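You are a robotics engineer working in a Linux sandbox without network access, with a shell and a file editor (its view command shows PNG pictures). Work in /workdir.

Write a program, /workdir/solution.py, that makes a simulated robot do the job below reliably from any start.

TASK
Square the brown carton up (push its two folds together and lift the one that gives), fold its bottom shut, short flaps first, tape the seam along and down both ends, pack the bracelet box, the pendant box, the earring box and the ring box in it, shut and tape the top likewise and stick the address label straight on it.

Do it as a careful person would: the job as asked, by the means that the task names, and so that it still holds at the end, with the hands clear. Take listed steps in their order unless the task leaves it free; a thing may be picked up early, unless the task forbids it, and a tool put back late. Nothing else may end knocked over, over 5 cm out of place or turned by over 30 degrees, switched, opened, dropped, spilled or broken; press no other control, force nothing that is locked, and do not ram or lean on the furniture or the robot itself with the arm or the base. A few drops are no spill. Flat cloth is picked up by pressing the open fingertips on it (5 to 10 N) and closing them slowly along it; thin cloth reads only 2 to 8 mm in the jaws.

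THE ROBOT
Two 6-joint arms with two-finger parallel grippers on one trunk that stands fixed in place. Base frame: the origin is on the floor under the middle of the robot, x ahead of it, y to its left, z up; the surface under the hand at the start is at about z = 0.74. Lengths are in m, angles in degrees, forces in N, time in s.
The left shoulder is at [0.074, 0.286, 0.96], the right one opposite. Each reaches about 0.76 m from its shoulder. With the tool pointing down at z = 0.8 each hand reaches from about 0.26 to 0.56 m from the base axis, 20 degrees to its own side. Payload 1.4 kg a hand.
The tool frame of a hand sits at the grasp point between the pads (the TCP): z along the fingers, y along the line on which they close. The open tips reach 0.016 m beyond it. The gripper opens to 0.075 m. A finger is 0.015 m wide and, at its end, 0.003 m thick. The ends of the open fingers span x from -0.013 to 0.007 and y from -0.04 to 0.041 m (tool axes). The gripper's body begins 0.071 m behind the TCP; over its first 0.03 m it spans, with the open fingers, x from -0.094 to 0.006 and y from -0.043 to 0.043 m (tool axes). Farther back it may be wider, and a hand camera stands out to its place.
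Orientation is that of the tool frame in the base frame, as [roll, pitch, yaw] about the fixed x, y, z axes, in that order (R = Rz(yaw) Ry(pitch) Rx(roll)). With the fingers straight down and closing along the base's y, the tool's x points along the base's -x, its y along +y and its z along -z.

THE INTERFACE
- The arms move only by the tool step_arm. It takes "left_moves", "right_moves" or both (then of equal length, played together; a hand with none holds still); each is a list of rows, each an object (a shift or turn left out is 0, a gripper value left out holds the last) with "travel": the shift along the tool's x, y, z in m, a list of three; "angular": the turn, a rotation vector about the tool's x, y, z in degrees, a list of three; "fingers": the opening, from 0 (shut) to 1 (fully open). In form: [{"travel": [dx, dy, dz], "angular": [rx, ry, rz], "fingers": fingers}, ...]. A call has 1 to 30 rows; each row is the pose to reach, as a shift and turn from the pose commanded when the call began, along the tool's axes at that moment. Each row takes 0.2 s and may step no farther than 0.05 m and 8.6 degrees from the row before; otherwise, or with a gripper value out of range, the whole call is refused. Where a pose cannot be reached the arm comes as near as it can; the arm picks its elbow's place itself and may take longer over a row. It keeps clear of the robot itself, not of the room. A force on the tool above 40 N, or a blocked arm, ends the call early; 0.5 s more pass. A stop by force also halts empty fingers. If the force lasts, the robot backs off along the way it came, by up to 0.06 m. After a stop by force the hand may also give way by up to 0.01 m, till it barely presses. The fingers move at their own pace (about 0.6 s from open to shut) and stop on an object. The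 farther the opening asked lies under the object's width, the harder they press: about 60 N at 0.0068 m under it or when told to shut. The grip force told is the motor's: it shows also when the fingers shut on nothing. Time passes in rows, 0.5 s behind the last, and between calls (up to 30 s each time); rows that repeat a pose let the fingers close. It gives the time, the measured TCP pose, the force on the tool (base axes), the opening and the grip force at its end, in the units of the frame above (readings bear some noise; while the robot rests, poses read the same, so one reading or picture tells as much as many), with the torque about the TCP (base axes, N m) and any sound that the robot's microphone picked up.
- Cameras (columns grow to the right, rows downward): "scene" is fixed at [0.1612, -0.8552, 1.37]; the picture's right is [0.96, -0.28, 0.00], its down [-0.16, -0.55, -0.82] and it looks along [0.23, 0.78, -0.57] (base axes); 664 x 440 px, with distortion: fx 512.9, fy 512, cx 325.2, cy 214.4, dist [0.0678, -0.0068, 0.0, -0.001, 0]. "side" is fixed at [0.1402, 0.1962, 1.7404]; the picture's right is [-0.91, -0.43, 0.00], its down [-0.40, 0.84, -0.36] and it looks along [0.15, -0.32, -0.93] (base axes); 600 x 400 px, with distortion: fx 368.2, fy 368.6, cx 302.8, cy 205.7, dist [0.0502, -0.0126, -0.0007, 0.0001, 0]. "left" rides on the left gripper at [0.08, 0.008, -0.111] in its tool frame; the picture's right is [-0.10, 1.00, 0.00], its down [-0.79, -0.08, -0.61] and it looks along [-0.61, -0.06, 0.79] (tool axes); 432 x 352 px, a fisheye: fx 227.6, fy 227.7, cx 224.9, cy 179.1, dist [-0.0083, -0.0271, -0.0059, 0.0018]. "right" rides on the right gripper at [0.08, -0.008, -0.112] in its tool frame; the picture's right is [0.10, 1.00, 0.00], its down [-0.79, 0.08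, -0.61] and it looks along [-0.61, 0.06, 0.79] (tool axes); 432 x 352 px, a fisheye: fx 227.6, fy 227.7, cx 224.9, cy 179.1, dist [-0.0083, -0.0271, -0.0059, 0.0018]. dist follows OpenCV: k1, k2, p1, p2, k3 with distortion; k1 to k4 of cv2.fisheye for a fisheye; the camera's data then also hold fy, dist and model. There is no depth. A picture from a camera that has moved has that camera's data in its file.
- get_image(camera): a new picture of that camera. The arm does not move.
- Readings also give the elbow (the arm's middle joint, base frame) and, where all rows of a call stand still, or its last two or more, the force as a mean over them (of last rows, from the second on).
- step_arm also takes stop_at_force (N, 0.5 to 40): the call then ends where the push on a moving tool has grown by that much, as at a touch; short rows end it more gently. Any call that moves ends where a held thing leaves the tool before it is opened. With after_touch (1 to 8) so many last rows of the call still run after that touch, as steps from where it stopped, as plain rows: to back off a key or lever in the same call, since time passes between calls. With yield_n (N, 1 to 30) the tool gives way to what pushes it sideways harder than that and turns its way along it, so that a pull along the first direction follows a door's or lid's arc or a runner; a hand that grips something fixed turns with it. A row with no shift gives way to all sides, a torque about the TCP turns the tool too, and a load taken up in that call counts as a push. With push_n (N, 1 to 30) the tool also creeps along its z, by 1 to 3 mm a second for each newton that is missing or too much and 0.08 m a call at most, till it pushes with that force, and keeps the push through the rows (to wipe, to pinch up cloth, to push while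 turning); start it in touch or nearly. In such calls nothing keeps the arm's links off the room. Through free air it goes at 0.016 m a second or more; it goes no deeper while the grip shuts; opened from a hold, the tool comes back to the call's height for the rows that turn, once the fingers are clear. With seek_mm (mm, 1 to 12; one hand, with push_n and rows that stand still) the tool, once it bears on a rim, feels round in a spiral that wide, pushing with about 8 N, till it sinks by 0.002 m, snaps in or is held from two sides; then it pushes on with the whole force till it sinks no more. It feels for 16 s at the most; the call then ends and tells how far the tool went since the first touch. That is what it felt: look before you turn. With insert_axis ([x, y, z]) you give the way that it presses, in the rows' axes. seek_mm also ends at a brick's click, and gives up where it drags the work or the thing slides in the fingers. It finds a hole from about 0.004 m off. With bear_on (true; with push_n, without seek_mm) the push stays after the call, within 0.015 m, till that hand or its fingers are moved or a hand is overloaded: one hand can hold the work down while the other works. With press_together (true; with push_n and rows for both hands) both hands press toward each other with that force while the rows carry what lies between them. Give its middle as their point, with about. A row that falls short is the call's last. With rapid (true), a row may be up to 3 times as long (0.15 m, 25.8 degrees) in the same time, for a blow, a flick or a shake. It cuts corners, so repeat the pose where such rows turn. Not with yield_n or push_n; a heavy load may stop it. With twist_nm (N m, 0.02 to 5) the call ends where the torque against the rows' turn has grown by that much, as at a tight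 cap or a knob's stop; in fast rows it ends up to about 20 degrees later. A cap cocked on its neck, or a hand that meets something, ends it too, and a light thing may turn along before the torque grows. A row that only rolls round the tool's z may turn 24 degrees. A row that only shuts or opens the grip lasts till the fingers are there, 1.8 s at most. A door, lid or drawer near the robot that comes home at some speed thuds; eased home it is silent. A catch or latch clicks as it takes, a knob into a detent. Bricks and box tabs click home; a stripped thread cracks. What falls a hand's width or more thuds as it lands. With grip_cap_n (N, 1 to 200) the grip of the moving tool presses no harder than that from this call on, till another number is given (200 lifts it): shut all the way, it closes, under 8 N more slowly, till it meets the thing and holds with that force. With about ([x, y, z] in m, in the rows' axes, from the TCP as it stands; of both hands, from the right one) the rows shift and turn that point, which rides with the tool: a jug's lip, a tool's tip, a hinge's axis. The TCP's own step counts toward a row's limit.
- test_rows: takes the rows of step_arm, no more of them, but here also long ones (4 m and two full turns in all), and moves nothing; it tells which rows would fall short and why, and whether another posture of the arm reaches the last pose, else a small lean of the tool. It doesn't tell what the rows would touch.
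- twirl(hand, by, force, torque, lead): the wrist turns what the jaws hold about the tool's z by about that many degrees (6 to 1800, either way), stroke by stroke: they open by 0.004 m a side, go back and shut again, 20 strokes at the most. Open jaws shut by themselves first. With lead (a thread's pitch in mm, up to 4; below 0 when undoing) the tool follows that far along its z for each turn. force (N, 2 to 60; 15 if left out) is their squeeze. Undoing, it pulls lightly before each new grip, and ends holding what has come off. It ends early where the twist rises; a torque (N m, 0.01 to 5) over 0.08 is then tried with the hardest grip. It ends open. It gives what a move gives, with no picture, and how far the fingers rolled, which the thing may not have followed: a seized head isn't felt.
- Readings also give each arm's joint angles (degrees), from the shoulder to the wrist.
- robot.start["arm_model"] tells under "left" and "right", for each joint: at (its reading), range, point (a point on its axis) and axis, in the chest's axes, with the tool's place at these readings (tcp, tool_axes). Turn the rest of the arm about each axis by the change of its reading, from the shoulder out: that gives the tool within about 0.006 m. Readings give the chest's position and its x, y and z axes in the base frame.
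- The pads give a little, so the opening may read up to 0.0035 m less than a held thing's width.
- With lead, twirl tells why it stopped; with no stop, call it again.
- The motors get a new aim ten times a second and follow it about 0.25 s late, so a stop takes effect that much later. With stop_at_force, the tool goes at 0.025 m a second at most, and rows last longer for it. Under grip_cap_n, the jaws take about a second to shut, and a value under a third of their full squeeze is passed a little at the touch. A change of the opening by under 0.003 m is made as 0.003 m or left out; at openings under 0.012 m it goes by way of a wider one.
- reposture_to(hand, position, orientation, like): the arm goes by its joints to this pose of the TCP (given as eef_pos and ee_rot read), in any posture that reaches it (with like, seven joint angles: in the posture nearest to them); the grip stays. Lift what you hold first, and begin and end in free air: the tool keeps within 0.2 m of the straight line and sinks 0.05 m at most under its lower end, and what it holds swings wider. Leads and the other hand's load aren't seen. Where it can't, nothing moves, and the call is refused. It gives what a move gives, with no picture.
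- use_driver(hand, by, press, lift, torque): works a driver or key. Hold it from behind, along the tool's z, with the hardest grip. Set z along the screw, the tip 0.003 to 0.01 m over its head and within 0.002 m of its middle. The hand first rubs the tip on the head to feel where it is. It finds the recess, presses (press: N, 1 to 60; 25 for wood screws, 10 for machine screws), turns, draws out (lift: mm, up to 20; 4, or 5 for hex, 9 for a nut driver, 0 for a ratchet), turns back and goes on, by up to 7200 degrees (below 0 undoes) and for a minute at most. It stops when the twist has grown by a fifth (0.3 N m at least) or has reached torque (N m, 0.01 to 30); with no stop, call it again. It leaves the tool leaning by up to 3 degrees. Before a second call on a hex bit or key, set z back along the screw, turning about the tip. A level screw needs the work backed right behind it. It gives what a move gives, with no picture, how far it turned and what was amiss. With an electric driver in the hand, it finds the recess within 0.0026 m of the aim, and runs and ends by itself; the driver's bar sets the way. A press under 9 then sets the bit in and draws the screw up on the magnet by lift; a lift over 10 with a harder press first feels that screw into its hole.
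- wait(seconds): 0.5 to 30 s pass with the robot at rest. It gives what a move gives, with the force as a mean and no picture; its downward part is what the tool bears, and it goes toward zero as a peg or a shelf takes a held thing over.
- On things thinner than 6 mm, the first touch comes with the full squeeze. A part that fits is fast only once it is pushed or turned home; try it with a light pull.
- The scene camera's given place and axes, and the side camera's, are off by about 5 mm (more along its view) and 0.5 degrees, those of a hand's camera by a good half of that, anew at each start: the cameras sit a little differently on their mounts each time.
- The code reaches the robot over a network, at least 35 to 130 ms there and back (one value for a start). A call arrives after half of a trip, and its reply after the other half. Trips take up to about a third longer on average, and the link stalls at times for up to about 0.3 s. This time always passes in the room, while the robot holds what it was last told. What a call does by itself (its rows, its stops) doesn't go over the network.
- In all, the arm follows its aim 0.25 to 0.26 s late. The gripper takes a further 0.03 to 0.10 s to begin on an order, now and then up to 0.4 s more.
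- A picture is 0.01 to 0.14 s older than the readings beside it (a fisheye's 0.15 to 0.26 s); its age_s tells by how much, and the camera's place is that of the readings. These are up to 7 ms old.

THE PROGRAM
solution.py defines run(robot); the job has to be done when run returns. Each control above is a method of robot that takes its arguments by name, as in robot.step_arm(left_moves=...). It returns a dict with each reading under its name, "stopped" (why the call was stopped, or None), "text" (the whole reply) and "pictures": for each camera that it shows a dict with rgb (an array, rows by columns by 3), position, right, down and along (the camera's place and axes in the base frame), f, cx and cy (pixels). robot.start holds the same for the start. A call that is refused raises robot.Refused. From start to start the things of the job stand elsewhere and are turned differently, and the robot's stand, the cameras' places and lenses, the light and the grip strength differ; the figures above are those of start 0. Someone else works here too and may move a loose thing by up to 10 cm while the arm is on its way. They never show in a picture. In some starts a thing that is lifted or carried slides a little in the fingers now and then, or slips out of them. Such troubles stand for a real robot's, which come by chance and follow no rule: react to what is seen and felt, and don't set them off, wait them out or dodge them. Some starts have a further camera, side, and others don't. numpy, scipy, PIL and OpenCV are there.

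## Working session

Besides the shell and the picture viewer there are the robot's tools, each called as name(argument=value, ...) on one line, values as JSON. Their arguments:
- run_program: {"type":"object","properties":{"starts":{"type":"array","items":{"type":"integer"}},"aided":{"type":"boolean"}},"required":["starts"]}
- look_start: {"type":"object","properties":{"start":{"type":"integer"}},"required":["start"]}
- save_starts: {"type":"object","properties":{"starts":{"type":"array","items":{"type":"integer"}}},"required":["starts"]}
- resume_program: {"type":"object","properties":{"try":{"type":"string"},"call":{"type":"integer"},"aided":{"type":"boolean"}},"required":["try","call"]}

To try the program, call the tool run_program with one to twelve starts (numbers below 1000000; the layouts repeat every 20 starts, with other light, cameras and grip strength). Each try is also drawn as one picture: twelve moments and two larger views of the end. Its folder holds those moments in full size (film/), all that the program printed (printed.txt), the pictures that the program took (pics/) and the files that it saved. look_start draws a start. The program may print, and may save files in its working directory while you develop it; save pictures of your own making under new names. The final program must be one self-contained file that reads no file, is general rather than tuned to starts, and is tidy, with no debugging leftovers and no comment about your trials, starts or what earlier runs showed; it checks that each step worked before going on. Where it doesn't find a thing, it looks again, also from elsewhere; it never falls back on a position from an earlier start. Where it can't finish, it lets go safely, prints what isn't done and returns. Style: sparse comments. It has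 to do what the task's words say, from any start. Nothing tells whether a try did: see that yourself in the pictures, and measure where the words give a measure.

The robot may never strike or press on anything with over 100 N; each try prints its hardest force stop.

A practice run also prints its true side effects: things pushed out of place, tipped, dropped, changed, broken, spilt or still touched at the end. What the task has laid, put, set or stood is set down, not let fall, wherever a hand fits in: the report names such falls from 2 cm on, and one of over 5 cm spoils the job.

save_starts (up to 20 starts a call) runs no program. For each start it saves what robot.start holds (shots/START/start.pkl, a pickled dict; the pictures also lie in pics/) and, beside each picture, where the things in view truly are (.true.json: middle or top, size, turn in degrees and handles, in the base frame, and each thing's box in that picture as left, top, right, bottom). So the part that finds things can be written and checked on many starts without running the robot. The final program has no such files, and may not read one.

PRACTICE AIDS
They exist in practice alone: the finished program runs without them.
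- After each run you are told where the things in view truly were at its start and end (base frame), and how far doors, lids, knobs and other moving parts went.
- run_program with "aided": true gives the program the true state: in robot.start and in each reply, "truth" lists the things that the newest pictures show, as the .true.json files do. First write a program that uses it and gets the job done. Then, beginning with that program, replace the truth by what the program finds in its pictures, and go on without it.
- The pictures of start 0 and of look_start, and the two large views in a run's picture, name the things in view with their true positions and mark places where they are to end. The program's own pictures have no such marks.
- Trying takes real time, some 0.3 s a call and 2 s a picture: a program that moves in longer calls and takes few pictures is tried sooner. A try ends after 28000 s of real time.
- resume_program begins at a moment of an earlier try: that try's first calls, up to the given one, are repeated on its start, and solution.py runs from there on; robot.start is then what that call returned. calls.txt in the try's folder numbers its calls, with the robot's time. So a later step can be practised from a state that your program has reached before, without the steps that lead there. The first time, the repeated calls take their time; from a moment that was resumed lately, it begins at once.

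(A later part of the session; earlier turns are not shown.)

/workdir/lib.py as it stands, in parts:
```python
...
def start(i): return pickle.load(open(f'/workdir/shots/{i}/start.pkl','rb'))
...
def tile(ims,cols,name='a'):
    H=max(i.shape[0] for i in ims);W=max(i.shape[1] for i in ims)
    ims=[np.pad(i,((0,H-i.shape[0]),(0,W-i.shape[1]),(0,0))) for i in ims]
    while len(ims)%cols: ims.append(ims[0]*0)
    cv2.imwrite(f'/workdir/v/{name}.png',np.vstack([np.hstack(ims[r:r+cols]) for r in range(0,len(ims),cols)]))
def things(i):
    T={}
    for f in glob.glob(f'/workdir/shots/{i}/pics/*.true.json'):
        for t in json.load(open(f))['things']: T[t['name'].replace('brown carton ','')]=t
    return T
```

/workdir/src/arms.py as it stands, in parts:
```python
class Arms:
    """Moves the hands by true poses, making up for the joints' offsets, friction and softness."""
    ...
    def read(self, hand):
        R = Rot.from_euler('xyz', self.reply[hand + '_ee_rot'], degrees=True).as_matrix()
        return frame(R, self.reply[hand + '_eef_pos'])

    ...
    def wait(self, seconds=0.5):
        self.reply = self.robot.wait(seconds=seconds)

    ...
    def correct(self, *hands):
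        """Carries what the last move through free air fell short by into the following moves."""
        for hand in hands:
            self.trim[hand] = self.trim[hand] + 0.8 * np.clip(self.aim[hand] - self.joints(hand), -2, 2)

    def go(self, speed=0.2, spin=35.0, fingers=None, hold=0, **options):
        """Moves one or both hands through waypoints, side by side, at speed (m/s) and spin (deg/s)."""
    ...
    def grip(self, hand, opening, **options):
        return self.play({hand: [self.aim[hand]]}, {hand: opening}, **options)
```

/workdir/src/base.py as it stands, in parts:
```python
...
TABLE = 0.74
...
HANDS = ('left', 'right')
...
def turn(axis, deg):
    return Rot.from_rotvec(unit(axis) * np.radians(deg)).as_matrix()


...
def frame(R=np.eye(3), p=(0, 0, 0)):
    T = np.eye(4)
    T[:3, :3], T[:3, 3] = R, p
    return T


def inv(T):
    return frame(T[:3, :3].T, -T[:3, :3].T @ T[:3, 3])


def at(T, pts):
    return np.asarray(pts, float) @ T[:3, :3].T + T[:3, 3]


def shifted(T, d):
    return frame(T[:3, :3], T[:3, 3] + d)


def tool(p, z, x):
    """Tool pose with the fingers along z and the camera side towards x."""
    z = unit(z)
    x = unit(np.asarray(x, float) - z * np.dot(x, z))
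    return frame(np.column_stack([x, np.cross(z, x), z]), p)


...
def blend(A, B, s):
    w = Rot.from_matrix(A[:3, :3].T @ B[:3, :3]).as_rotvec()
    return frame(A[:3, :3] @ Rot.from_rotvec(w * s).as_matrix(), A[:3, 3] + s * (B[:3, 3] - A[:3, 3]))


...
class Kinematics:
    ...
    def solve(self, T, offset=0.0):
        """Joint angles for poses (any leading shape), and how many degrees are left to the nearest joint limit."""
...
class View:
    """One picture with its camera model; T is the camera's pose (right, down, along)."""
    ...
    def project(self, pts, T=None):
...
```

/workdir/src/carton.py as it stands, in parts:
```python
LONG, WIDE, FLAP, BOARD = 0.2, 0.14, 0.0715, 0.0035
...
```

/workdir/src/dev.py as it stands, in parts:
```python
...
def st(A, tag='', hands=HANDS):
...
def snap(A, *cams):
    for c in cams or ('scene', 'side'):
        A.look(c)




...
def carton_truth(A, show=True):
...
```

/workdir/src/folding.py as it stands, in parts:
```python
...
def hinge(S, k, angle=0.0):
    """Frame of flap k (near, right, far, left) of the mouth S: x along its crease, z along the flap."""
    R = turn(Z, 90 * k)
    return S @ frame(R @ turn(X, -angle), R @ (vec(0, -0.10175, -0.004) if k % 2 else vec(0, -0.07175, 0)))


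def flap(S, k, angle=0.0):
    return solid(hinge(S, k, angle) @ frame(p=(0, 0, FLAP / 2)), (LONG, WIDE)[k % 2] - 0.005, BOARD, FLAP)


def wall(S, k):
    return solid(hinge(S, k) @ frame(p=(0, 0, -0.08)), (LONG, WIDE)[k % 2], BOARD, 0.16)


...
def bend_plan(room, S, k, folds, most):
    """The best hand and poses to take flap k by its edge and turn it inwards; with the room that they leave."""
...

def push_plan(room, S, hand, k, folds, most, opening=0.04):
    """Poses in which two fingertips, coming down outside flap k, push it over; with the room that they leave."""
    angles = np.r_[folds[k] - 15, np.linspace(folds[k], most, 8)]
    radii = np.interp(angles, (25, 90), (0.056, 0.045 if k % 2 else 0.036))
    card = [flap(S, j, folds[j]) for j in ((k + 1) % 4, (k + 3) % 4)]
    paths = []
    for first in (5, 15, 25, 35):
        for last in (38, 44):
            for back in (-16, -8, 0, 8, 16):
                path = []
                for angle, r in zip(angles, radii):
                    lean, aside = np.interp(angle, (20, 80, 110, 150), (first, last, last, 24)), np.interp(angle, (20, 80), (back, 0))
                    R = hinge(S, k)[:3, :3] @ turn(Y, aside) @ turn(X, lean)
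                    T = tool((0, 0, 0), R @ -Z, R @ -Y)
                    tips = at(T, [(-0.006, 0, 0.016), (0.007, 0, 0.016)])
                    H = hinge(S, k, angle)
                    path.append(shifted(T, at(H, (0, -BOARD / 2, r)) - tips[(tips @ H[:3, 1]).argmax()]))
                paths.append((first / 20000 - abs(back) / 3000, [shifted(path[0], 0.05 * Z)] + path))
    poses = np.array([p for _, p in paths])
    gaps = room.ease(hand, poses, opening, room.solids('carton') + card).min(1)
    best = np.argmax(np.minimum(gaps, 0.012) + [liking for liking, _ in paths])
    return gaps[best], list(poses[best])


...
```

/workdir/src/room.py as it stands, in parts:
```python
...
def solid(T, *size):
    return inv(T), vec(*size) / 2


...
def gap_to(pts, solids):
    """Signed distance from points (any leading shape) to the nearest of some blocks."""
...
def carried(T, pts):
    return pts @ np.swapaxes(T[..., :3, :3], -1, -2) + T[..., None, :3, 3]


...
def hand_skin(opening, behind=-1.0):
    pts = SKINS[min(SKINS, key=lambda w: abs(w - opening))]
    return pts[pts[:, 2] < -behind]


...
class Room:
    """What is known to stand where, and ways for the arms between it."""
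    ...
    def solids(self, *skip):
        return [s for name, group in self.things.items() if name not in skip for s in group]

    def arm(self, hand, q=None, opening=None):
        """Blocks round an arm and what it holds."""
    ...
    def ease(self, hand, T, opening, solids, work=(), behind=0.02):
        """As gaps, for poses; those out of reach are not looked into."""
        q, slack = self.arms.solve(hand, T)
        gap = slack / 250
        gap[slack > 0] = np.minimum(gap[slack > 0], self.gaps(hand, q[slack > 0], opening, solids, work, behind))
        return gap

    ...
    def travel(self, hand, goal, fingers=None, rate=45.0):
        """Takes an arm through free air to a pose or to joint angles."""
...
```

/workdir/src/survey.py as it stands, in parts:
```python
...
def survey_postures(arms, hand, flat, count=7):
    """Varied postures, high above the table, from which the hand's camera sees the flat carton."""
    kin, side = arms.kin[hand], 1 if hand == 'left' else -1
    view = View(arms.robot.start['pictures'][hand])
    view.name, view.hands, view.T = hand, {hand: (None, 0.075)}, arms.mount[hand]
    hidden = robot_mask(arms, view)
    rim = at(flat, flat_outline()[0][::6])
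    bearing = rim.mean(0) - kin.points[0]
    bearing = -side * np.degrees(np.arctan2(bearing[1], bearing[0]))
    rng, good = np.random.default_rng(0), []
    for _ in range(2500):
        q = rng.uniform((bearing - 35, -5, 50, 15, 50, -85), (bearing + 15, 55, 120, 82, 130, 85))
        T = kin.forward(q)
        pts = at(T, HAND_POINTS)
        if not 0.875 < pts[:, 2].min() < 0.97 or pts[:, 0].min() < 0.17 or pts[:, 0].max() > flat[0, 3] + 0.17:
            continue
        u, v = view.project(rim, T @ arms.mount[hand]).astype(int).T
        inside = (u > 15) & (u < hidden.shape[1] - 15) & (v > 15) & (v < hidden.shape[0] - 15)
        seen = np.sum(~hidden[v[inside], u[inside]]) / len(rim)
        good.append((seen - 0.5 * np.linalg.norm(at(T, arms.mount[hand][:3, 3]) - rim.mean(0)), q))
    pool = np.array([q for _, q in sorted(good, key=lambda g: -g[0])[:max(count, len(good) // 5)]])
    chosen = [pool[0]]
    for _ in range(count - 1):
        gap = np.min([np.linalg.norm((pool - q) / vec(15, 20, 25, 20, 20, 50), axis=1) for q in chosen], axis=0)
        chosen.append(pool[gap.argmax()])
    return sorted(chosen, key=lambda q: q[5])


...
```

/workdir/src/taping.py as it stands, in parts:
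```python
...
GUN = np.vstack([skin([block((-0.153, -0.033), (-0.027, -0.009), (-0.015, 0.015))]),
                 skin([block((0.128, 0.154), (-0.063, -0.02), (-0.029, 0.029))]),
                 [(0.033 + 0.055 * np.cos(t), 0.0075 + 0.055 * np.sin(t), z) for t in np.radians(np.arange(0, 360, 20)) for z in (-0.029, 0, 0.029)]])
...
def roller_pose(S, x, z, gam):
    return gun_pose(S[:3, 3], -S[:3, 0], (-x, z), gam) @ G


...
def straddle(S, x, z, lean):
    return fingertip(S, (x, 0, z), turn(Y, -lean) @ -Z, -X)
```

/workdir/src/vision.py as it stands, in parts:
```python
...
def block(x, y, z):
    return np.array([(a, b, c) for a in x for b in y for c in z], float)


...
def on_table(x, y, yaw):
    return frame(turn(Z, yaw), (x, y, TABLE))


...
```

View /workdir/v/a.png

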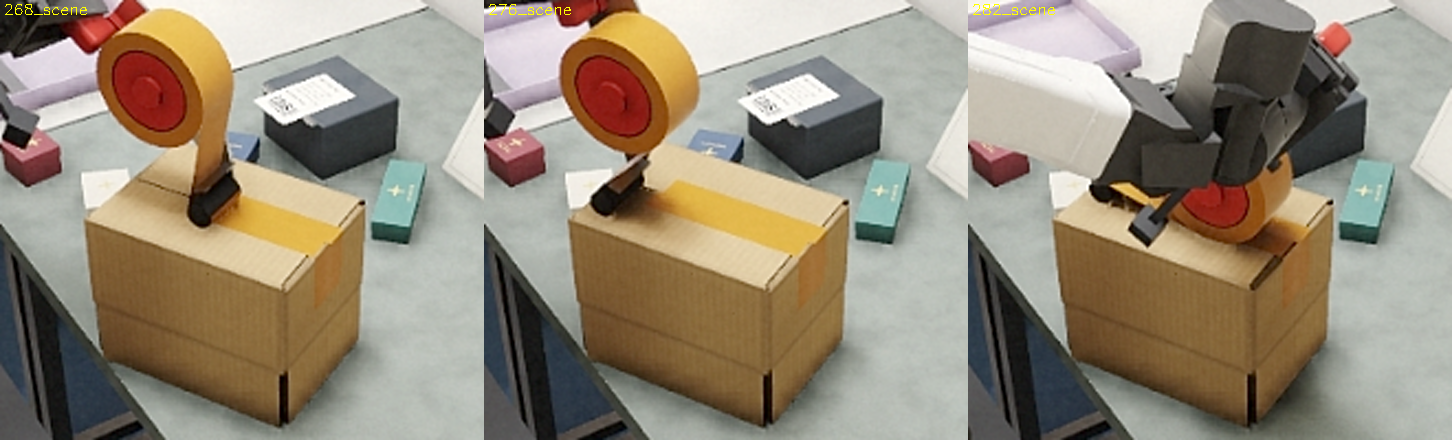

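```bash
cd /workdir
cat > t.py <<'EOF'
exec(open('lib.py').read())
for p in ('turning','folding','taping'): exec(open(f'src/{p}.py').read())
class R0: start=start(0)
A=Arms(R0); room=Room(A); room.held['right']=at(inv(G),GUN)
path=[(0.135,-0.05,-65),(0.116,0,-65),(0.06,0.014,-80),(0,0.014,-105),(-0.05,0.014,-125),(-0.09,0.014,-135),(-0.116,-0.01,-135),(-0.116,-0.05,-135),(-0.116,-0.05,-105)]
keys=[(a,b,az,lean,roll) for a in (-0.06,-0.02,0.02,0.06) for b in (0.055,) for az in range(-105,-14,15) for lean in (40,50,60,70) for roll in (0,30,60,90)]
L=np.array([tool((a,b,0),turn(Z,az)@turn(Y,-lean)@-Z,turn(Z,az)@turn(Y,-lean)@turn(Z,roll)@-X) for a,b,az,lean,roll in keys])
L[:,:3,3]-=0.016*L[:,:3,2]
for H in (0.1675,0.0995):
  for yaw in (-20,-30,-40):
    for x,y in ((0.34,-0.2),(0.40,-0.2),(0.46,-0.2),(0.34,-0.12),(0.40,-0.12),(0.46,-0.12),(0.36,-0.04),(0.44,-0.04)):
        S=frame(turn(Z,yaw),(x,y,TABLE+H))
        box=[solid(S@frame(p=(0,0,-H/2-0.015)),0.207,0.147,H)]
        R=np.array([roller_pose(S,*p) for p in path])
        q,sl=A.solve('right',R)
        g=room.ease('right',R,0.02,[],box)
        arms_=[b for i in range(2,9) for b in room.arm('right',q[i],0.02)]
        e=room.ease('left',S@L,0.0,arms_,box,0.02)
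        k=e.argmax()
        sr=[room.ease('left',np.array([straddle(S,-0.04,z,l) for z in (0,0.09)]),0.075,[b for i in range(0,3) for b in room.arm('right',q[i],0.02)],box).min() for l in (25,35,45)]
        bends=[bend_plan(room,S,k_,f,80)[:2] for k_,f in ((0,[0,90,0,90]),(2,[42,90,0,90]))]
        P(H,yaw,x,y,'R',round(g.min()*1000),g.argmin(),f'hold {e[k]*1000:.0f} {keys[k]} n{(e>0.012).sum()}','strad',np.round(np.array(sr)*1000),'bend',[(round(b[0]*1000),b[1]) for b in bends],flush=True)
EOF
time timeout 500 python3 t.py
```

```text
0.1675 -20 0.34 -0.2 R -138 1 hold 26 (0.02, 0.055, -75, 70, 60) n53 strad [-147.  -45.   45.] bend [(4, 'left'), (4, 'left')]
0.1675 -20 0.4 -0.2 R -297 1 hold 26 (0.02, 0.055, -75, 70, 60) n38 strad [-218. -102.   12.] bend [(4, 'left'), (5, 'left')]
0.1675 -20 0.46 -0.2 R -477 1 hold 25 (0.02, 0.055, -60, 70, 60) n20 strad [-311. -180.  -54.] bend [(5, 'left'), (5, 'left')]
0.1675 -20 0.34 -0.12 R 15 1 hold 26 (0.02, 0.055, -75, 70, 60) n58 strad [44. 52. 45.] bend [(-4, 'left'), (4, 'left')]
0.1675 -20 0.4 -0.12 R -145 1 hold 26 (0.02, 0.055, -75, 70, 60) n46 strad [-24.  52.  45.] bend [(4, 'left'), (5, 'left')]
0.1675 -20 0.46 -0.12 R -326 1 hold 26 (0.02, 0.055, -75, 70, 60) n28 strad [-116.    7.   45.] bend [(5, 'left'), (5, 'left')]
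0.1675 -20 0.36 -0.04 R 48 1 hold 26 (0.02, 0.055, -75, 70, 60) n55 strad [44. 52. 45.] bend [(-60, 'left'), (4, 'left')]
0.1675 -20 0.44 -0.04 R -182 1 hold 26 (0.02, 0.055, -75, 70, 60) n40 strad [44. 52. 45.] bend [(2, 'right'), (4, 'right')]
0.1675 -30 0.34 -0.2 R -2 1 hold 26 (0.02, 0.055, -75, 70, 60) n38 strad [-110.    7.   45.] bend [(4, 'left'), (4, 'left')]
0.1675 -30 0.4 -0.2 R -120 1 hold 26 (0.02, 0.055, -75, 70, 60) n25 strad [-184.  -55.   45.] bend [(4, 'left'), (4, 'left')]
0.1675 -30 0.46 -0.2 R -272 1 hold 25 (0.02, 0.055, -60, 70, 30) n10 strad [-280. -137.   -3.] bend [(4, 'left'), (4, 'left')]
0.1675 -30 0.34 -0.12 R 71 0 hold 26 (0.02, 0.055, -75, 70, 60) n47 strad [44. 52. 45.] bend [(-24, 'left'), (4, 'left')]
0.1675 -30 0.4 -0.12 R 22 1 hold 26 (0.02, 0.055, -75, 70, 60) n29 strad [ 3. 52. 45.] bend [(-5, 'left'), (4, 'left')]
0.1675 -30 0.46 -0.12 R -137 1 hold 25 (0.02, 0.055, -60, 70, 30) n16 strad [-92.  39.  45.] bend [(4, 'left'), (4, 'left')]
0.1675 -30 0.36 -0.04 R 85 7 hold 26 (0.02, 0.055, -75, 70, 60) n35 strad [44. 52. 45.] bend [(-79, 'left'), (-13, 'left')]
0.1675 -30 0.44 -0.04 R -17 1 hold 23 (0.02, 0.055, -60, 70, 90) n6 strad [44. 52. 45.] bend [(-30, 'left'), (3, 'left')]
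0.1675 -40 0.34 -0.2 R 63 0 hold 26 (0.02, 0.055, -75, 70, 60) n25 strad [-82.  44.  45.] bend [(4, 'left'), (5, 'left')]
0.1675 -40 0.4 -0.2 R 43 1 hold 25 (0.02, 0.055, -60, 70, 30) n11 strad [-161.  -23.   45.] bend [(4, 'left'), (4, 'left')]
0.1675 -40 0.46 -0.2 R -88 1 hold 13 (0.02, 0.055, -45, 70, 60) n3 strad [-260. -111.   29.] bend [(4, 'left'), (4, 'left')]
0.1675 -40 0.34 -0.12 R 85 7 hold 26 (0.02, 0.055, -75, 70, 60) n24 strad [44. 52. 45.] bend [(-34, 'left'), (4, 'left')]
0.1675 -40 0.4 -0.12 R 85 7 hold 21 (0.02, 0.055, -60, 70, 90) n5 strad [19. 52. 45.] bend [(-8, 'left'), (4, 'left')]
0.1675 -40 0.46 -0.12 R 23 1 hold 9 (-0.06, 0.055, -60, 70, 60) n0 strad [-80.  52.  45.] bend [(4, 'left'), (4, 'left')]
0.1675 -40 0.36 -0.04 R 85 7 hold 10 (-0.06, 0.055, -75, 70, 60) n0 strad [44. 52. 45.] bend [(-80, 'left'), (-45, 'left')]
0.1675 -40 0.44 -0.04 R 90 7 hold -2 (-0.06, 0.055, -60, 70, 60) n0 strad [44. 52. 45.] bend [(-23, 'left'), (-18, 'left')]
0.0995 -20 0.34 -0.2 R -73 1 hold 26 (0.02, 0.055, -75, 70, 60) n55 strad [-42.  10. -18.] bend [(-61, 'left'), (-43, 'left')]
0.0995 -20 0.4 -0.2 R -216 0 hold 26 (0.02, 0.055, -75, 70, 60) n42 strad [-113.   -2.   13.] bend [(-31, 'right'), (-41, 'left')]
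0.0995 -20 0.46 -0.2 R -403 0 hold 26 (0.02, 0.055, -75, 70, 60) n25 strad [-206.  -81.   37.] bend [(4, 'left'), (-8, 'left')]
0.0995 -20 0.34 -0.12 R 14 7 hold 26 (0.02, 0.055, -75, 70, 60) n59 strad [ 36.  10. -18.] bend [(-63, 'left'), (-27, 'left')]
0.0995 -20 0.4 -0.12 R -64 0 hold 26 (0.02, 0.055, -75, 70, 60) n48 strad [44. 38. 13.] bend [(-47, 'left'), (-21, 'left')]
0.0995 -20 0.46 -0.12 R -252 0 hold 26 (0.02, 0.055, -75, 70, 60) n33 strad [-11.  52.  45.] bend [(2, 'right'), (-12, 'left')]
0.0995 -20 0.36 -0.04 R 17 7 hold 26 (0.02, 0.055, -75, 70, 60) n56 strad [36. 10. -5.] bend [(-73, 'right'), (-32, 'left')]
0.0995 -20 0.44 -0.04 R -109 0 hold 26 (0.02, 0.055, -75, 70, 60) n41 strad [44. 52. 45.] bend [(-14, 'right'), (-17, 'right')]
0.0995 -30 0.34 -0.2 R 12 7 hold 26 (0.02, 0.055, -75, 70, 60) n41 strad [ -5.  10. -12.] bend [(-60, 'left'), (-43, 'left')]
0.0995 -30 0.4 -0.2 R -36 0 hold 26 (0.02, 0.055, -75, 70, 60) n25 strad [-80.  44.  26.] bend [(-19, 'right'), (-30, 'right')]
0.0995 -30 0.46 -0.2 R -195 0 hold 25 (0.02, 0.055, -60, 70, 30) n12 strad [-175.  -39.   45.] bend [(4, 'left'), (0, 'left')]
0.0995 -30 0.34 -0.12 R 17 7 hold 26 (0.02, 0.055, -75, 70, 60) n49 strad [ 36.  10. -12.] bend [(-62, 'right'), (-20, 'left')]
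0.0995 -30 0.4 -0.12 R 17 7 hold 26 (0.02, 0.055, -75, 70, 60) n32 strad [44. 48. 26.] bend [(-46, 'right'), (-4, 'left')]
0.0995 -30 0.46 -0.12 R -62 0 hold 25 (0.02, 0.055, -60, 70, 30) n18 strad [12. 52. 45.] bend [(-12, 'right'), (4, 'right')]
0.0995 -30 0.36 -0.04 R 17 7 hold 26 (0.02, 0.055, -75, 70, 60) n45 strad [39. 13. -3.] bend [(-108, 'right'), (-78, 'left')]
0.0995 -30 0.44 -0.04 R 26 7 hold 23 (0.02, 0.055, -60, 70, 90) n12 strad [44. 52. 45.] bend [(-98, 'left'), (-55, 'left')]
0.0995 -40 0.34 -0.2 R 17 7 hold 26 (0.02, 0.055, -75, 70, 60) n25 strad [22. 11. -5.] bend [(-58, 'left'), (-15, 'left')]
0.0995 -40 0.4 -0.2 R 17 7 hold 25 (0.02, 0.055, -60, 70, 30) n13 strad [-56.  52.  45.] bend [(-19, 'left'), (-3, 'right')]
0.0995 -40 0.46 -0.2 R -10 0 hold 18 (0.02, 0.055, -45, 70, 60) n3 strad [-156.  -13.   45.] bend [(4, 'left'), (4, 'left')]
0.0995 -40 0.34 -0.12 R 17 7 hold 26 (0.02, 0.055, -75, 70, 60) n32 strad [37. 11. -5.] bend [(-76, 'right'), (-45, 'left')]
0.0995 -40 0.4 -0.12 R 17 7 hold 23 (0.02, 0.055, -60, 70, 90) n10 strad [44. 52. 45.] bend [(-68, 'left'), (-32, 'left')]
0.0995 -40 0.46 -0.12 R 35 7 hold 10 (-0.02, 0.055, -60, 70, 30) n0 strad [24. 52. 45.] bend [(-30, 'left'), (-11, 'left')]
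0.0995 -40 0.36 -0.04 R 17 7 hold 20 (0.02, 0.055, -60, 70, 90) n7 strad [44. 29.  8.] bend [(-157, 'right'), (-119, 'left')]
0.0995 -40 0.44 -0.04 R 25 7 hold 9 (-0.06, 0.055, -60, 70, 60) n0 strad [44. 52. 45.] bend [(-88, 'left'), (-81, 'left')]
real	0m25.080s
user	0m24.815s
sys	0m0.392s
```

```bash
cd /workdir; cat > t.py <<'EOF'
exec(open('lib.py').read())
for p in ('turning','folding','taping'): exec(open(f'src/{p}.py').read())
class R0: start=start(0)
A=Arms(R0); room=Room(A); room.held['right']=np.zeros((0,3))
for H in (0.1675,0.0995):
  for yaw in (-60,-70,-80,-90):
    for x,y in ((0.36,-0.14),(0.40,-0.14),(0.44,-0.14),(0.36,-0.06),(0.40,-0.06),(0.44,-0.06)):
        S=frame(turn(Z,yaw),(x,y,TABLE+H))
        bends=[bend_plan(room,S,k_,f,m)[:2] for k_,f,m in ((1,[0,0,0,0],52),(3,[0,23,0,0],52),(0,[0,90,0,90],80),(2,[42,90,0,90],80))]
        pu=[push_plan(room,S,h,k,[0,23,0,23],162)[0] for h,k in (('left',3),('right',1))]
        P(H,yaw,x,y,'bend',[f'{b[0]*1000:.0f}{b[1][0]}' for b in bends],'push',np.round(np.array(pu)*1000),flush=True)
EOF
time timeout 500 python3 t.py
```

```text
0.1675 -60 0.36 -0.14 bend ['26r', '24r', '2l', '-10l'] push [25.  1.]
0.1675 -60 0.4 -0.14 bend ['26r', '24r', '4l', '4l'] push [25. -7.]
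0.1675 -60 0.44 -0.14 bend ['25r', '24r', '5l', '4l'] push [ 25. -43.]
0.1675 -60 0.36 -0.06 bend ['26r', '24r', '-30l', '-65l'] push [25. 19.]
0.1675 -60 0.4 -0.06 bend ['26r', '22r', '-3l', '-42l'] push [25. 13.]
0.1675 -60 0.44 -0.06 bend ['25r', '22r', '4l', '-20l'] push [ 25. -26.]
0.1675 -70 0.36 -0.14 bend ['26r', '24r', '4l', '-14l'] push [25. 25.]
0.1675 -70 0.4 -0.14 bend ['26r', '24r', '5l', '4l'] push [25. 14.]
0.1675 -70 0.44 -0.14 bend ['25r', '22r', '5l', '5l'] push [25.  7.]
0.1675 -70 0.36 -0.06 bend ['25r', '22r', '-0l', '-62l'] push [25. 22.]
0.1675 -70 0.4 -0.06 bend ['25r', '22r', '4l', '-35l'] push [25. 16.]
0.1675 -70 0.44 -0.06 bend ['25r', '22r', '5l', '-10l'] push [25. 22.]
0.1675 -80 0.36 -0.14 bend ['26r', '24r', '5l', '-7l'] push [25. 16.]
0.1675 -80 0.4 -0.14 bend ['26r', '22r', '5l', '4l'] push [25. 24.]
0.1675 -80 0.44 -0.14 bend ['26r', '22r', '4l', '4l'] push [25. 18.]
0.1675 -80 0.36 -0.06 bend ['25r', '22r', '4l', '-45l'] push [25. 19.]
0.1675 -80 0.4 -0.06 bend ['25r', '22r', '5l', '-17l'] push [25. 25.]
0.1675 -80 0.44 -0.06 bend ['25r', '22r', '4l', '4l'] push [25. 25.]
0.1675 -90 0.36 -0.14 bend ['25r', '24r', '5l', '4l'] push [25. 13.]
0.1675 -90 0.4 -0.14 bend ['25r', '22r', '5l', '5l'] push [25. 25.]
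0.1675 -90 0.44 -0.14 bend ['25r', '22r', '5l', '5l'] push [25. 25.]
0.1675 -90 0.36 -0.06 bend ['18r', '22r', '5l', '4r'] push [25. 25.]
0.1675 -90 0.4 -0.06 bend ['18r', '22r', '5l', '4r'] push [25. 25.]
0.1675 -90 0.44 -0.06 bend ['19r', '18r', '5l', '4l'] push [25. 25.]
0.0995 -60 0.36 -0.14 bend ['31r', '31r', '-55l', '-70l'] push [25.  1.]
0.0995 -60 0.4 -0.14 bend ['31r', '31r', '-28l', '-52l'] push [25. -2.]
0.0995 -60 0.44 -0.14 bend ['29r', '31r', '-1l', '-31l'] push [25. -5.]
0.0995 -60 0.36 -0.06 bend ['31r', '31r', '-99l', '-146l'] push [25. 23.]
0.0995 -60 0.4 -0.06 bend ['31r', '28r', '-63l', '-115l'] push [25. 14.]
0.0995 -60 0.44 -0.06 bend ['26r', '24r', '-29l', '-83l'] push [25. 19.]
0.0995 -70 0.36 -0.14 bend ['31r', '31r', '-29l', '-75l'] push [25. 25.]
0.0995 -70 0.4 -0.14 bend ['31r', '31r', '-1l', '-52l'] push [25. 15.]
0.0995 -70 0.44 -0.14 bend ['31r', '31r', '4l', '-28l'] push [25. 25.]
0.0995 -70 0.36 -0.06 bend ['26r', '31r', '-61l', '-132r'] push [25. 25.]
0.0995 -70 0.4 -0.06 bend ['26r', '24r', '-26l', '-105l'] push [25. 21.]
0.0995 -70 0.44 -0.06 bend ['26r', '24r', '4l', '-71l'] push [25. 13.]
0.0995 -80 0.36 -0.14 bend ['31r', '31r', '4l', '-66l'] push [25. 25.]
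0.0995 -80 0.4 -0.14 bend ['30r', '31r', '4l', '-40l'] push [25. 25.]
0.0995 -80 0.44 -0.14 bend ['26r', '24r', '4l', '-13l'] push [25. 25.]
0.0995 -80 0.36 -0.06 bend ['25r', '25r', '-17l', '-20r'] push [25. 25.]
0.0995 -80 0.4 -0.06 bend ['25r', '24r', '4l', '-63r'] push [25. 25.]
0.0995 -80 0.44 -0.06 bend ['25r', '22r', '4l', '-46l'] push [25. 25.]
0.0995 -90 0.36 -0.14 bend ['26r', '31r', '4l', '-41r'] push [25. 25.]
0.0995 -90 0.4 -0.14 bend ['26r', '31r', '5l', '-17l'] push [25. 25.]
0.0995 -90 0.44 -0.14 bend ['25r', '24r', '5l', '5l'] push [25. 25.]
0.0995 -90 0.36 -0.06 bend ['25r', '24r', '4l', '4r'] push [25. 25.]
0.0995 -90 0.4 -0.06 bend ['25r', '24r', '4l', '4r'] push [25. 25.]
0.0995 -90 0.44 -0.06 bend ['25r', '22r', '5l', '4r'] push [25. 25.]
real	0m29.919s
user	0m29.436s
sys	0m0.624s
```

```bash
cd /workdir; cat > t.py <<'EOF'
exec(open('lib.py').read())
for p in ('turning','folding','taping'): exec(open(f'src/{p}.py').read())
class R0: start=start(0)
A=Arms(R0); room=Room(A); room.held['right']=np.zeros((0,3))
def plan(S,k,folds,most):
    reach = 0.084
    keys=[(s,lean,side) for s in np.linspace(-reach, reach, 7) for lean in range(-90, 91, 10) for side in (1, -1)]
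    grips = np.array([tool((s, 0, FLAP - 0.012), turn(Y, lean) @ -Z, side * turn(Y, lean) @ X) for s,lean,side in keys])
    poses = np.array([hinge(S, k, a) for a in np.linspace(0, most, 5)]) @ grips[:, None]
    card = [flap(S, j, folds[j]) for j in range(4) if j != k] + [wall(S, j) for j in range(4)]
    free = np.minimum(gap_to(carried(poses, hand_skin(0.0)), card).min((-1, -2)),
                      gap_to(carried(hinge(S, k) @ grips, hand_skin(0.03, 0.049)), [flap(S, k)]).min(-1))
    ok=np.nonzero(free>0)[0]; out=''
    for h in HANDS:
        e=room.ease(h,poses[ok],0.03,[]).min(1); sc=np.minimum(e,3*free[ok]); i=sc.argmax()
        out+=f' {h[0]}:{e[i]*1000:.0f}/{free[ok][i]*1000:.0f} {keys[ok[i]][0]:.2f},{keys[ok[i]][1]},{keys[ok[i]][2]}'
    return out
for H in (0.1675,0.0995):
  for yaw in (-38,-55):
    for x,y in ((0.36,-0.15),(0.40,-0.15),(0.44,-0.15)):
        S=frame(turn(Z,yaw),(x,y,TABLE+H))
        P(H,yaw,x,y,'near',plan(S,0,[0,90,0,90],72),'| far 2nd',plan(S,2,[85,90,0,90],72),flush=True)
EOF
time timeout 500 python3 t.py
```

```text
0.1675 -38 0.36 -0.15 near  l:18/6 -0.08,-70,-1 r:-70/0 -0.08,-90,1 | far 2nd  l:37/7 0.08,50,1 r:22/7 0.08,50,1
0.1675 -38 0.4 -0.15 near  l:20/6 -0.08,-70,-1 r:-79/1 -0.08,-80,1 | far 2nd  l:46/7 0.08,50,1 r:35/7 0.08,50,1
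0.1675 -38 0.44 -0.15 near  l:41/6 -0.08,-70,-1 r:-83/1 -0.08,-80,1 | far 2nd  l:71/7 0.08,50,1 r:57/7 0.08,50,1
0.1675 -55 0.36 -0.15 near  l:19/6 -0.08,-70,-1 r:-123/0 -0.08,-90,1 | far 2nd  l:54/7 0.08,50,1 r:-4/2 0.08,30,-1
0.1675 -55 0.4 -0.15 near  l:44/6 -0.08,-70,-1 r:-135/0 -0.08,-90,1 | far 2nd  l:67/7 0.08,50,1 r:-16/2 0.08,30,-1
0.1675 -55 0.44 -0.15 near  l:68/6 -0.08,-70,-1 r:-150/0 -0.08,-90,1 | far 2nd  l:76/7 0.08,50,1 r:-50/2 0.08,30,-1
0.0995 -38 0.36 -0.15 near  l:-15/3 -0.08,-50,-1 r:-34/0 -0.08,-90,1 | far 2nd  l:-10/0 0.06,60,1 r:-1/2 0.08,30,-1
0.0995 -38 0.4 -0.15 near  l:18/3 -0.08,-50,-1 r:-44/0 -0.08,-90,1 | far 2nd  l:5/4 0.08,40,1 r:-1/2 0.08,30,-1
0.0995 -38 0.44 -0.15 near  l:14/6 -0.08,-70,-1 r:-51/1 -0.08,-80,1 | far 2nd  l:14/4 0.08,40,1 r:4/2 0.08,30,-1
0.0995 -55 0.36 -0.15 near  l:17/3 -0.08,-50,-1 r:-95/0 -0.08,-90,1 | far 2nd  l:-1/4 0.08,40,1 r:-1/4 0.08,40,1
0.0995 -55 0.4 -0.15 near  l:10/6 -0.08,-70,-1 r:-108/0 -0.08,-90,1 | far 2nd  l:8/4 0.08,40,1 r:8/4 0.08,40,1
0.0995 -55 0.44 -0.15 near  l:50/6 -0.08,-70,-1 r:-126/0 -0.08,-90,1 | far 2nd  l:20/7 0.08,50,1 r:15/4 0.08,40,1
real	0m4.681s
user	0m4.660s
sys	0m0.180s
```

```bash
cd /workdir; cat > t.py <<'EOF'
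exec(open('lib.py').read())
ims=[]
K=520
def px(p): return (int(190-(p[1]+0.12)*K*0.62), int(250-(p[0]-0.1)*K*0.62))
def poly(im,F,hx,hy,col,th=1,c=(0,0)):
    pts=at(F,[(c[0]+a*hx,c[1]+b*hy,0) for a,b in ((-1,-1),(1,-1),(1,1),(-1,1))])
    cv2.polylines(im,[np.array([px(p) for p in pts])],True,col,th)
for i in range(20):
    s=start(i); T=things(i); im=np.zeros((260,340,3),np.uint8)
    v=View(s['pictures']['scene'])
    u,w=np.meshgrid(np.arange(340),np.arange(260))
    g=np.stack([(250-w)/K/0.62+0.1,(190-u)/K/0.62-0.12,np.full(u.shape,TABLE)],-1)
    p=v.project(g).astype(np.float32); im=cv2.remap(v.rgb[:,:,::-1].copy(),p[...,0],p[...,1],cv2.INTER_LINEAR)
    im=np.clip((im/np.percentile(im,97)*0.8)**0.75*255,0,255).astype(np.uint8)
    for n,t in T.items():
        if n.endswith('box') or 'label' in n:
            poly(im,on_table(*t['centre'][:2],t['yaw']),t['size'][0]/2,t['size'][1]/2,(0,255,0))
    poly(im,on_table(0.40,-0.15,-38),0.1035,0.0735,(0,0,255))
    poly(im,on_table(0.40,-0.14,-85),0.1035,0.0735,(255,0,0))
    cv2.putText(im,str(i)+(' side' if 'side' in s['pictures'] else ''),(3,14),0,0.5,(0,255,255)); ims.append(im)
tile(ims,5)
P(T['ring box'])
EOF
python3 t.py
```

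```text
{'name': 'ring box', 'centre': [0.421, 0.182, 0.759], 'size': [0.05, 0.05, 0.038], 'yaw': -91.0, 'tilt': 0, 'foot_top_z': [0.74, 0.778], 'box': [83, 172, 119, 205]}
```

View /workdir/v/a.png

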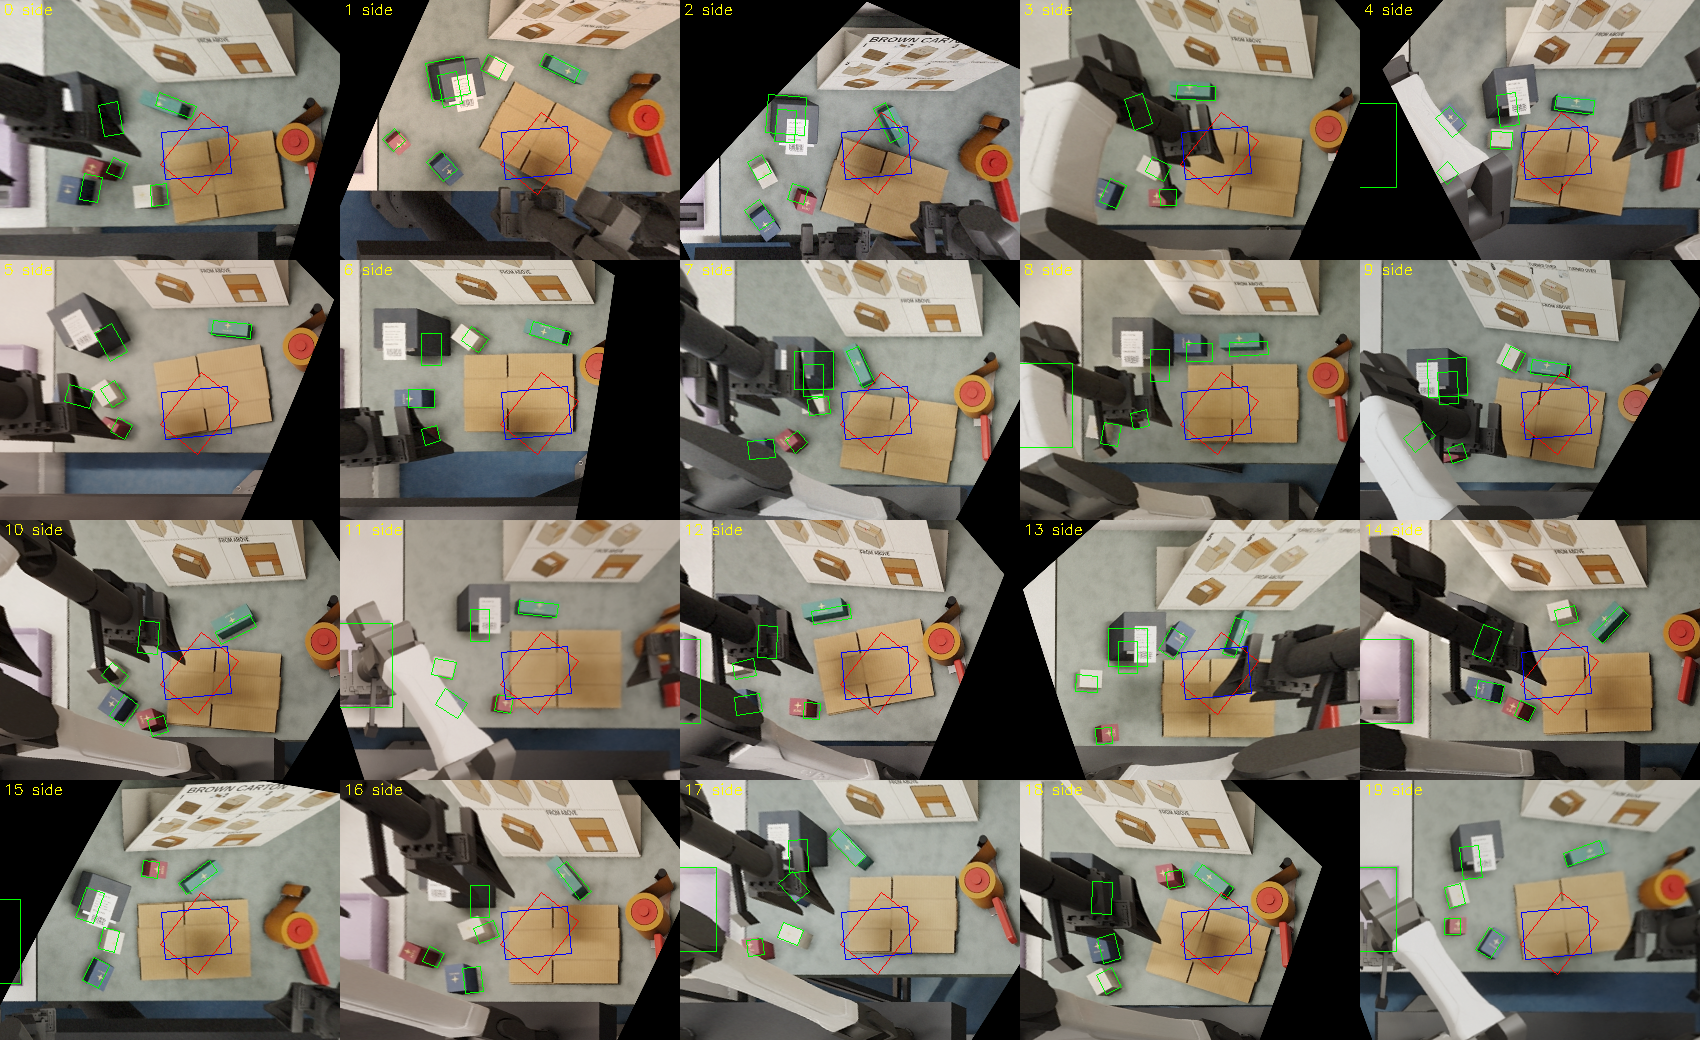

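```bash
cd /workdir; python3 - <<'EOF'
s=open('src/folding.py').read()
i=s.index('def push_plan')
s=s[:i]+'''def push_plan(room, S, hand, k, folds, opening):
    """Poses in which fingertips, coming down outside flap k, push it over; with the room that they leave."""
    if k % 2:
        angles = np.r_[folds[k] - 15, np.linspace(folds[k], 162, 8)]
        styles = [(first / 20000 - abs(aside) / 3000, (first, last, last, 24), (aside, 0, 0, 0), 0)
                  for first in (5, 15, 25, 35) for last in (38, 44) for aside in (-16, -8, 0, 8, 16)]
    else:
        angles = np.r_[folds[k] - 18, np.linspace(folds[k], 96, 8)]
        styles = [(min(first, 20) / 20000 - abs(aside) / 30000, (first, last, last, last), (aside,) * 4, roll)
                  for first in (5, 20, 35) for last in (20, 40) for aside in (np.arange(-60, 61, 10) if opening == 0 else (-8, 0, 8))
                  for roll in ((-90, -45, 0, 45, 90) if opening == 0 else (0,))]
    radii = np.interp(angles, (25, 90), (0.056, 0.045))
    corners = block((-0.0065, 0.0065), (-0.003, 0.003), (0,))
    paths = []
    for _, leans, asides, roll in styles:
        path = []
        for angle, r in zip(angles, radii):
            lean, aside = (np.interp(angle, (20, 80, 110, 150), a) for a in (leans, asides))
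            R = hinge(S, k)[:3, :3] @ turn(Y, aside) @ turn(X, lean) @ turn(Z, roll)
            T, H = tool((0, 0, 0), R @ -Z, R @ -Y), hinge(S, k, angle)
            tips = at(T, corners + (0.0005, 0, 0.016))
            path.append(shifted(T, at(H, (0, -BOARD / 2, r)) - tips[(tips @ H[:3, 1]).argmax()]))
        paths.append([shifted(path[0], 0.05 * Z)] + path)
    poses = np.array(paths)
    card = [flap(S, j, folds[j]) for j in ((k + 1) % 4, (k + 3) % 4)] if k % 2 else []
    gaps = room.ease(hand, poses, opening, room.solids('carton') + card, [flap(S, k, folds[k])] * (1 - k % 2) * 0).min(1)
    best = np.argmax(np.minimum(gaps, 0.02) + [style[0] for style in styles])
    print('   push', hand, k, styles[best][1:], round(gaps[best], 3))
    return gaps[best], list(poses[best])


def fold_pair(room, S, flaps, folds, openings, dwell):
    arms = room.arms
    plans = {hand: push_plan(room, S, hand, k, folds, w) for hand, k, w in zip(HANDS, flaps, openings)}
    paths = {h: p[1] for h, p in plans.items()}
    print('between', min(room.gaps('left', arms.solve('left', l)[0][None], openings[0], room.arm('right', arms.solve('right', r)[0], openings[1]))[0] for l, r in zip(paths['left'], paths['right'])))
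    for hand, opening in zip(HANDS, openings):
        room.travel(hand, paths[hand][0], opening)
    arms.go(**{h: p[:2] for h, p in paths.items()}, speed=0.1, hold=1); st(arms, 'beside'); snap(arms, 'side'); carton_truth(arms)
    arms.correct(*HANDS)
    for k in range(3, 10):
        arms.go(**{h: p[k] for h, p in paths.items()}, speed=0.04, hold=1); st(arms, str(k)); carton_truth(arms)
    snap(arms)
    arms.wait(dwell); carton_truth(arms); arms.go(**{h: p[8] for h, p in paths.items()}, speed=0.05)
    arms.go(**{h: [p[7], p[6], p[5], shifted(p[5], 0.05 * Z)] for h, p in paths.items()}, speed=0.08); snap(arms, 'side'); carton_truth(arms)


def slide_plan(room, S, folds, goal):
    """The best hand and poses to take an upright long flap from above and slide the carton to goal."""
    best = -1.0, None, None
    for k in (0, 2):
        grips = np.array([tool((s, 0, FLAP - 0.014), turn(Y, lean) @ -Z, side * turn(Y, lean) @ X)
                          for s in (-0.04, 0, 0.04) for lean in range(-50, 51, 10) for side in (1, -1)])
        poses = np.array([hinge(blend(S, goal, s), k) for s in (0, 0, 0.25, 0.5, 0.75, 1, 1)]) @ grips[:, None]
        poses[:, (0, -1), :3, 3] += 0.05 * Z
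        free = gap_to(carried(hinge(S, k) @ grips, hand_skin(0.03, 0.049)), [flap(S, k)]).min(-1)
        for hand in HANDS:
            scores = np.minimum(room.ease(hand, poses, 0.03, room.solids('carton')).min(1), 3 * free)
            best = max(best, (scores.max(), hand, list(poses[scores.argmax()])), key=lambda b: b[0])
    return best


def slide(room, S, folds, goal):
    arms = room.arms
    gap, hand, path = slide_plan(room, S, folds, goal); print('slide', hand, gap)
    room.travel(hand, path[0], 0.03)
    arms.go(**{hand: path[0]}, hold=1)
    arms.correct(hand)
    arms.go(**{hand: path[1]}, speed=0.1)
    arms.grip(hand, 0); st(arms, 'grip', [hand]); carton_truth(arms)
    arms.go(**{hand: path[2:-1]}, speed=0.06, spin=20, hold=1); st(arms, 'slid', [hand]); carton_truth(arms)
    arms.grip(hand, 0.03)
    arms.go(**{hand: path[-1]}, speed=0.1); carton_truth(arms)
'''
open('src/folding.py','w').write(s)
EOF
cat > t.py <<'EOF'
exec(open('lib.py').read())
for p in ('turning','folding','taping'): exec(open(f'src/{p}.py').read())
print=P
class R0: start=start(0)
A=Arms(R0); room=Room(A)
for H in (0.1675,0.0995):
    for x,y in ((0.35,-0.17),(0.40,-0.15),(0.43,-0.15)):
        S=frame(turn(Z,-38),(x,y,TABLE+H))
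        P(H,x,y,'slide',slide_plan(room,frame(turn(Z,-85),(x,y,TABLE+H)),[0,90,0,90],S)[:2])
        l=push_plan(room,S,'left',2,[0,90,0,90],0)[1]; r=push_plan(room,S,'right',0,[0,90,0,90],0.06)[1]
        P('   between',np.round([room.gaps('left', A.solve('left', a)[0][None], 0, room.arm('right', A.solve('right', b)[0], 0.06))[0] for a,b in zip(l,r)],3))
EOF
time timeout 500 python3 t.py
```

```text
0.1675 0.35 -0.17 slide (np.float64(0.03833120814748255), 'left')
   push left 2 ((20, 20, 20, 20), (np.int64(20), np.int64(20), np.int64(20), np.int64(20)), 0) 0.028
   push right 0 ((20, 20, 20, 20), (0, 0, 0, 0), 0) 0.061
   between [ 0.052  0.061  0.027  0.002 -0.007 -0.014 -0.014 -0.014 -0.027 -0.027]
0.1675 0.4 -0.15 slide (np.float64(0.038753501160635924), 'left')
   push left 2 ((20, 20, 20, 20), (np.int64(30), np.int64(30), np.int64(30), np.int64(30)), 0) 0.099
   push right 0 ((20, 20, 20, 20), (0, 0, 0, 0), 0) 0.071
   between [ 0.061  0.061  0.027  0.001 -0.01  -0.011 -0.014 -0.013 -0.014 -0.014]
0.1675 0.43 -0.15 slide (np.float64(0.03833120814748255), 'left')
   push left 2 ((20, 20, 20, 20), (np.int64(30), np.int64(30), np.int64(30), np.int64(30)), 0) 0.041
   push right 0 ((20, 20, 20, 20), (0, 0, 0, 0), 0) 0.07
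   between [ 0.061  0.061  0.027  0.001 -0.01  -0.011 -0.014 -0.013 -0.014 -0.014]
0.0995 0.35 -0.17 slide (np.float64(0.07727169025262401), 'right')
   push left 2 ((35, 20, 20, 20), (np.int64(10), np.int64(10), np.int64(10), np.int64(10)), 0) 0.027
   push right 0 ((20, 20, 20, 20), (0, 0, 0, 0), 0) 0.078
   between [ 0.045  0.087  0.053  0.027 -0.    -0.01  -0.014 -0.037 -0.055 -0.054]
0.0995 0.4 -0.15 slide (np.float64(0.06500047777233317), 'right')
   push left 2 ((20, 20, 20, 20), (np.int64(20), np.int64(20), np.int64(20), np.int64(20)), 0) 0.071
   push right 0 ((20, 20, 20, 20), (0, 0, 0, 0), 0) 0.118
   between [ 0.061  0.061  0.027  0.002 -0.007 -0.014 -0.014 -0.014 -0.027 -0.027]
0.0995 0.43 -0.15 slide (np.float64(0.06377352512404201), 'right')
   push left 2 ((20, 20, 20, 20), (np.int64(30), np.int64(30), np.int64(30), np.int64(30)), 0) 0.116
   push right 0 ((20, 20, 20, 20), (0, 0, 0, 0), 0) 0.132
   between [ 0.061  0.061  0.027  0.001 -0.01  -0.011 -0.014 -0.013 -0.014 -0.014]
real	0m3.520s
user	0m3.531s
sys	0m0.139s
```

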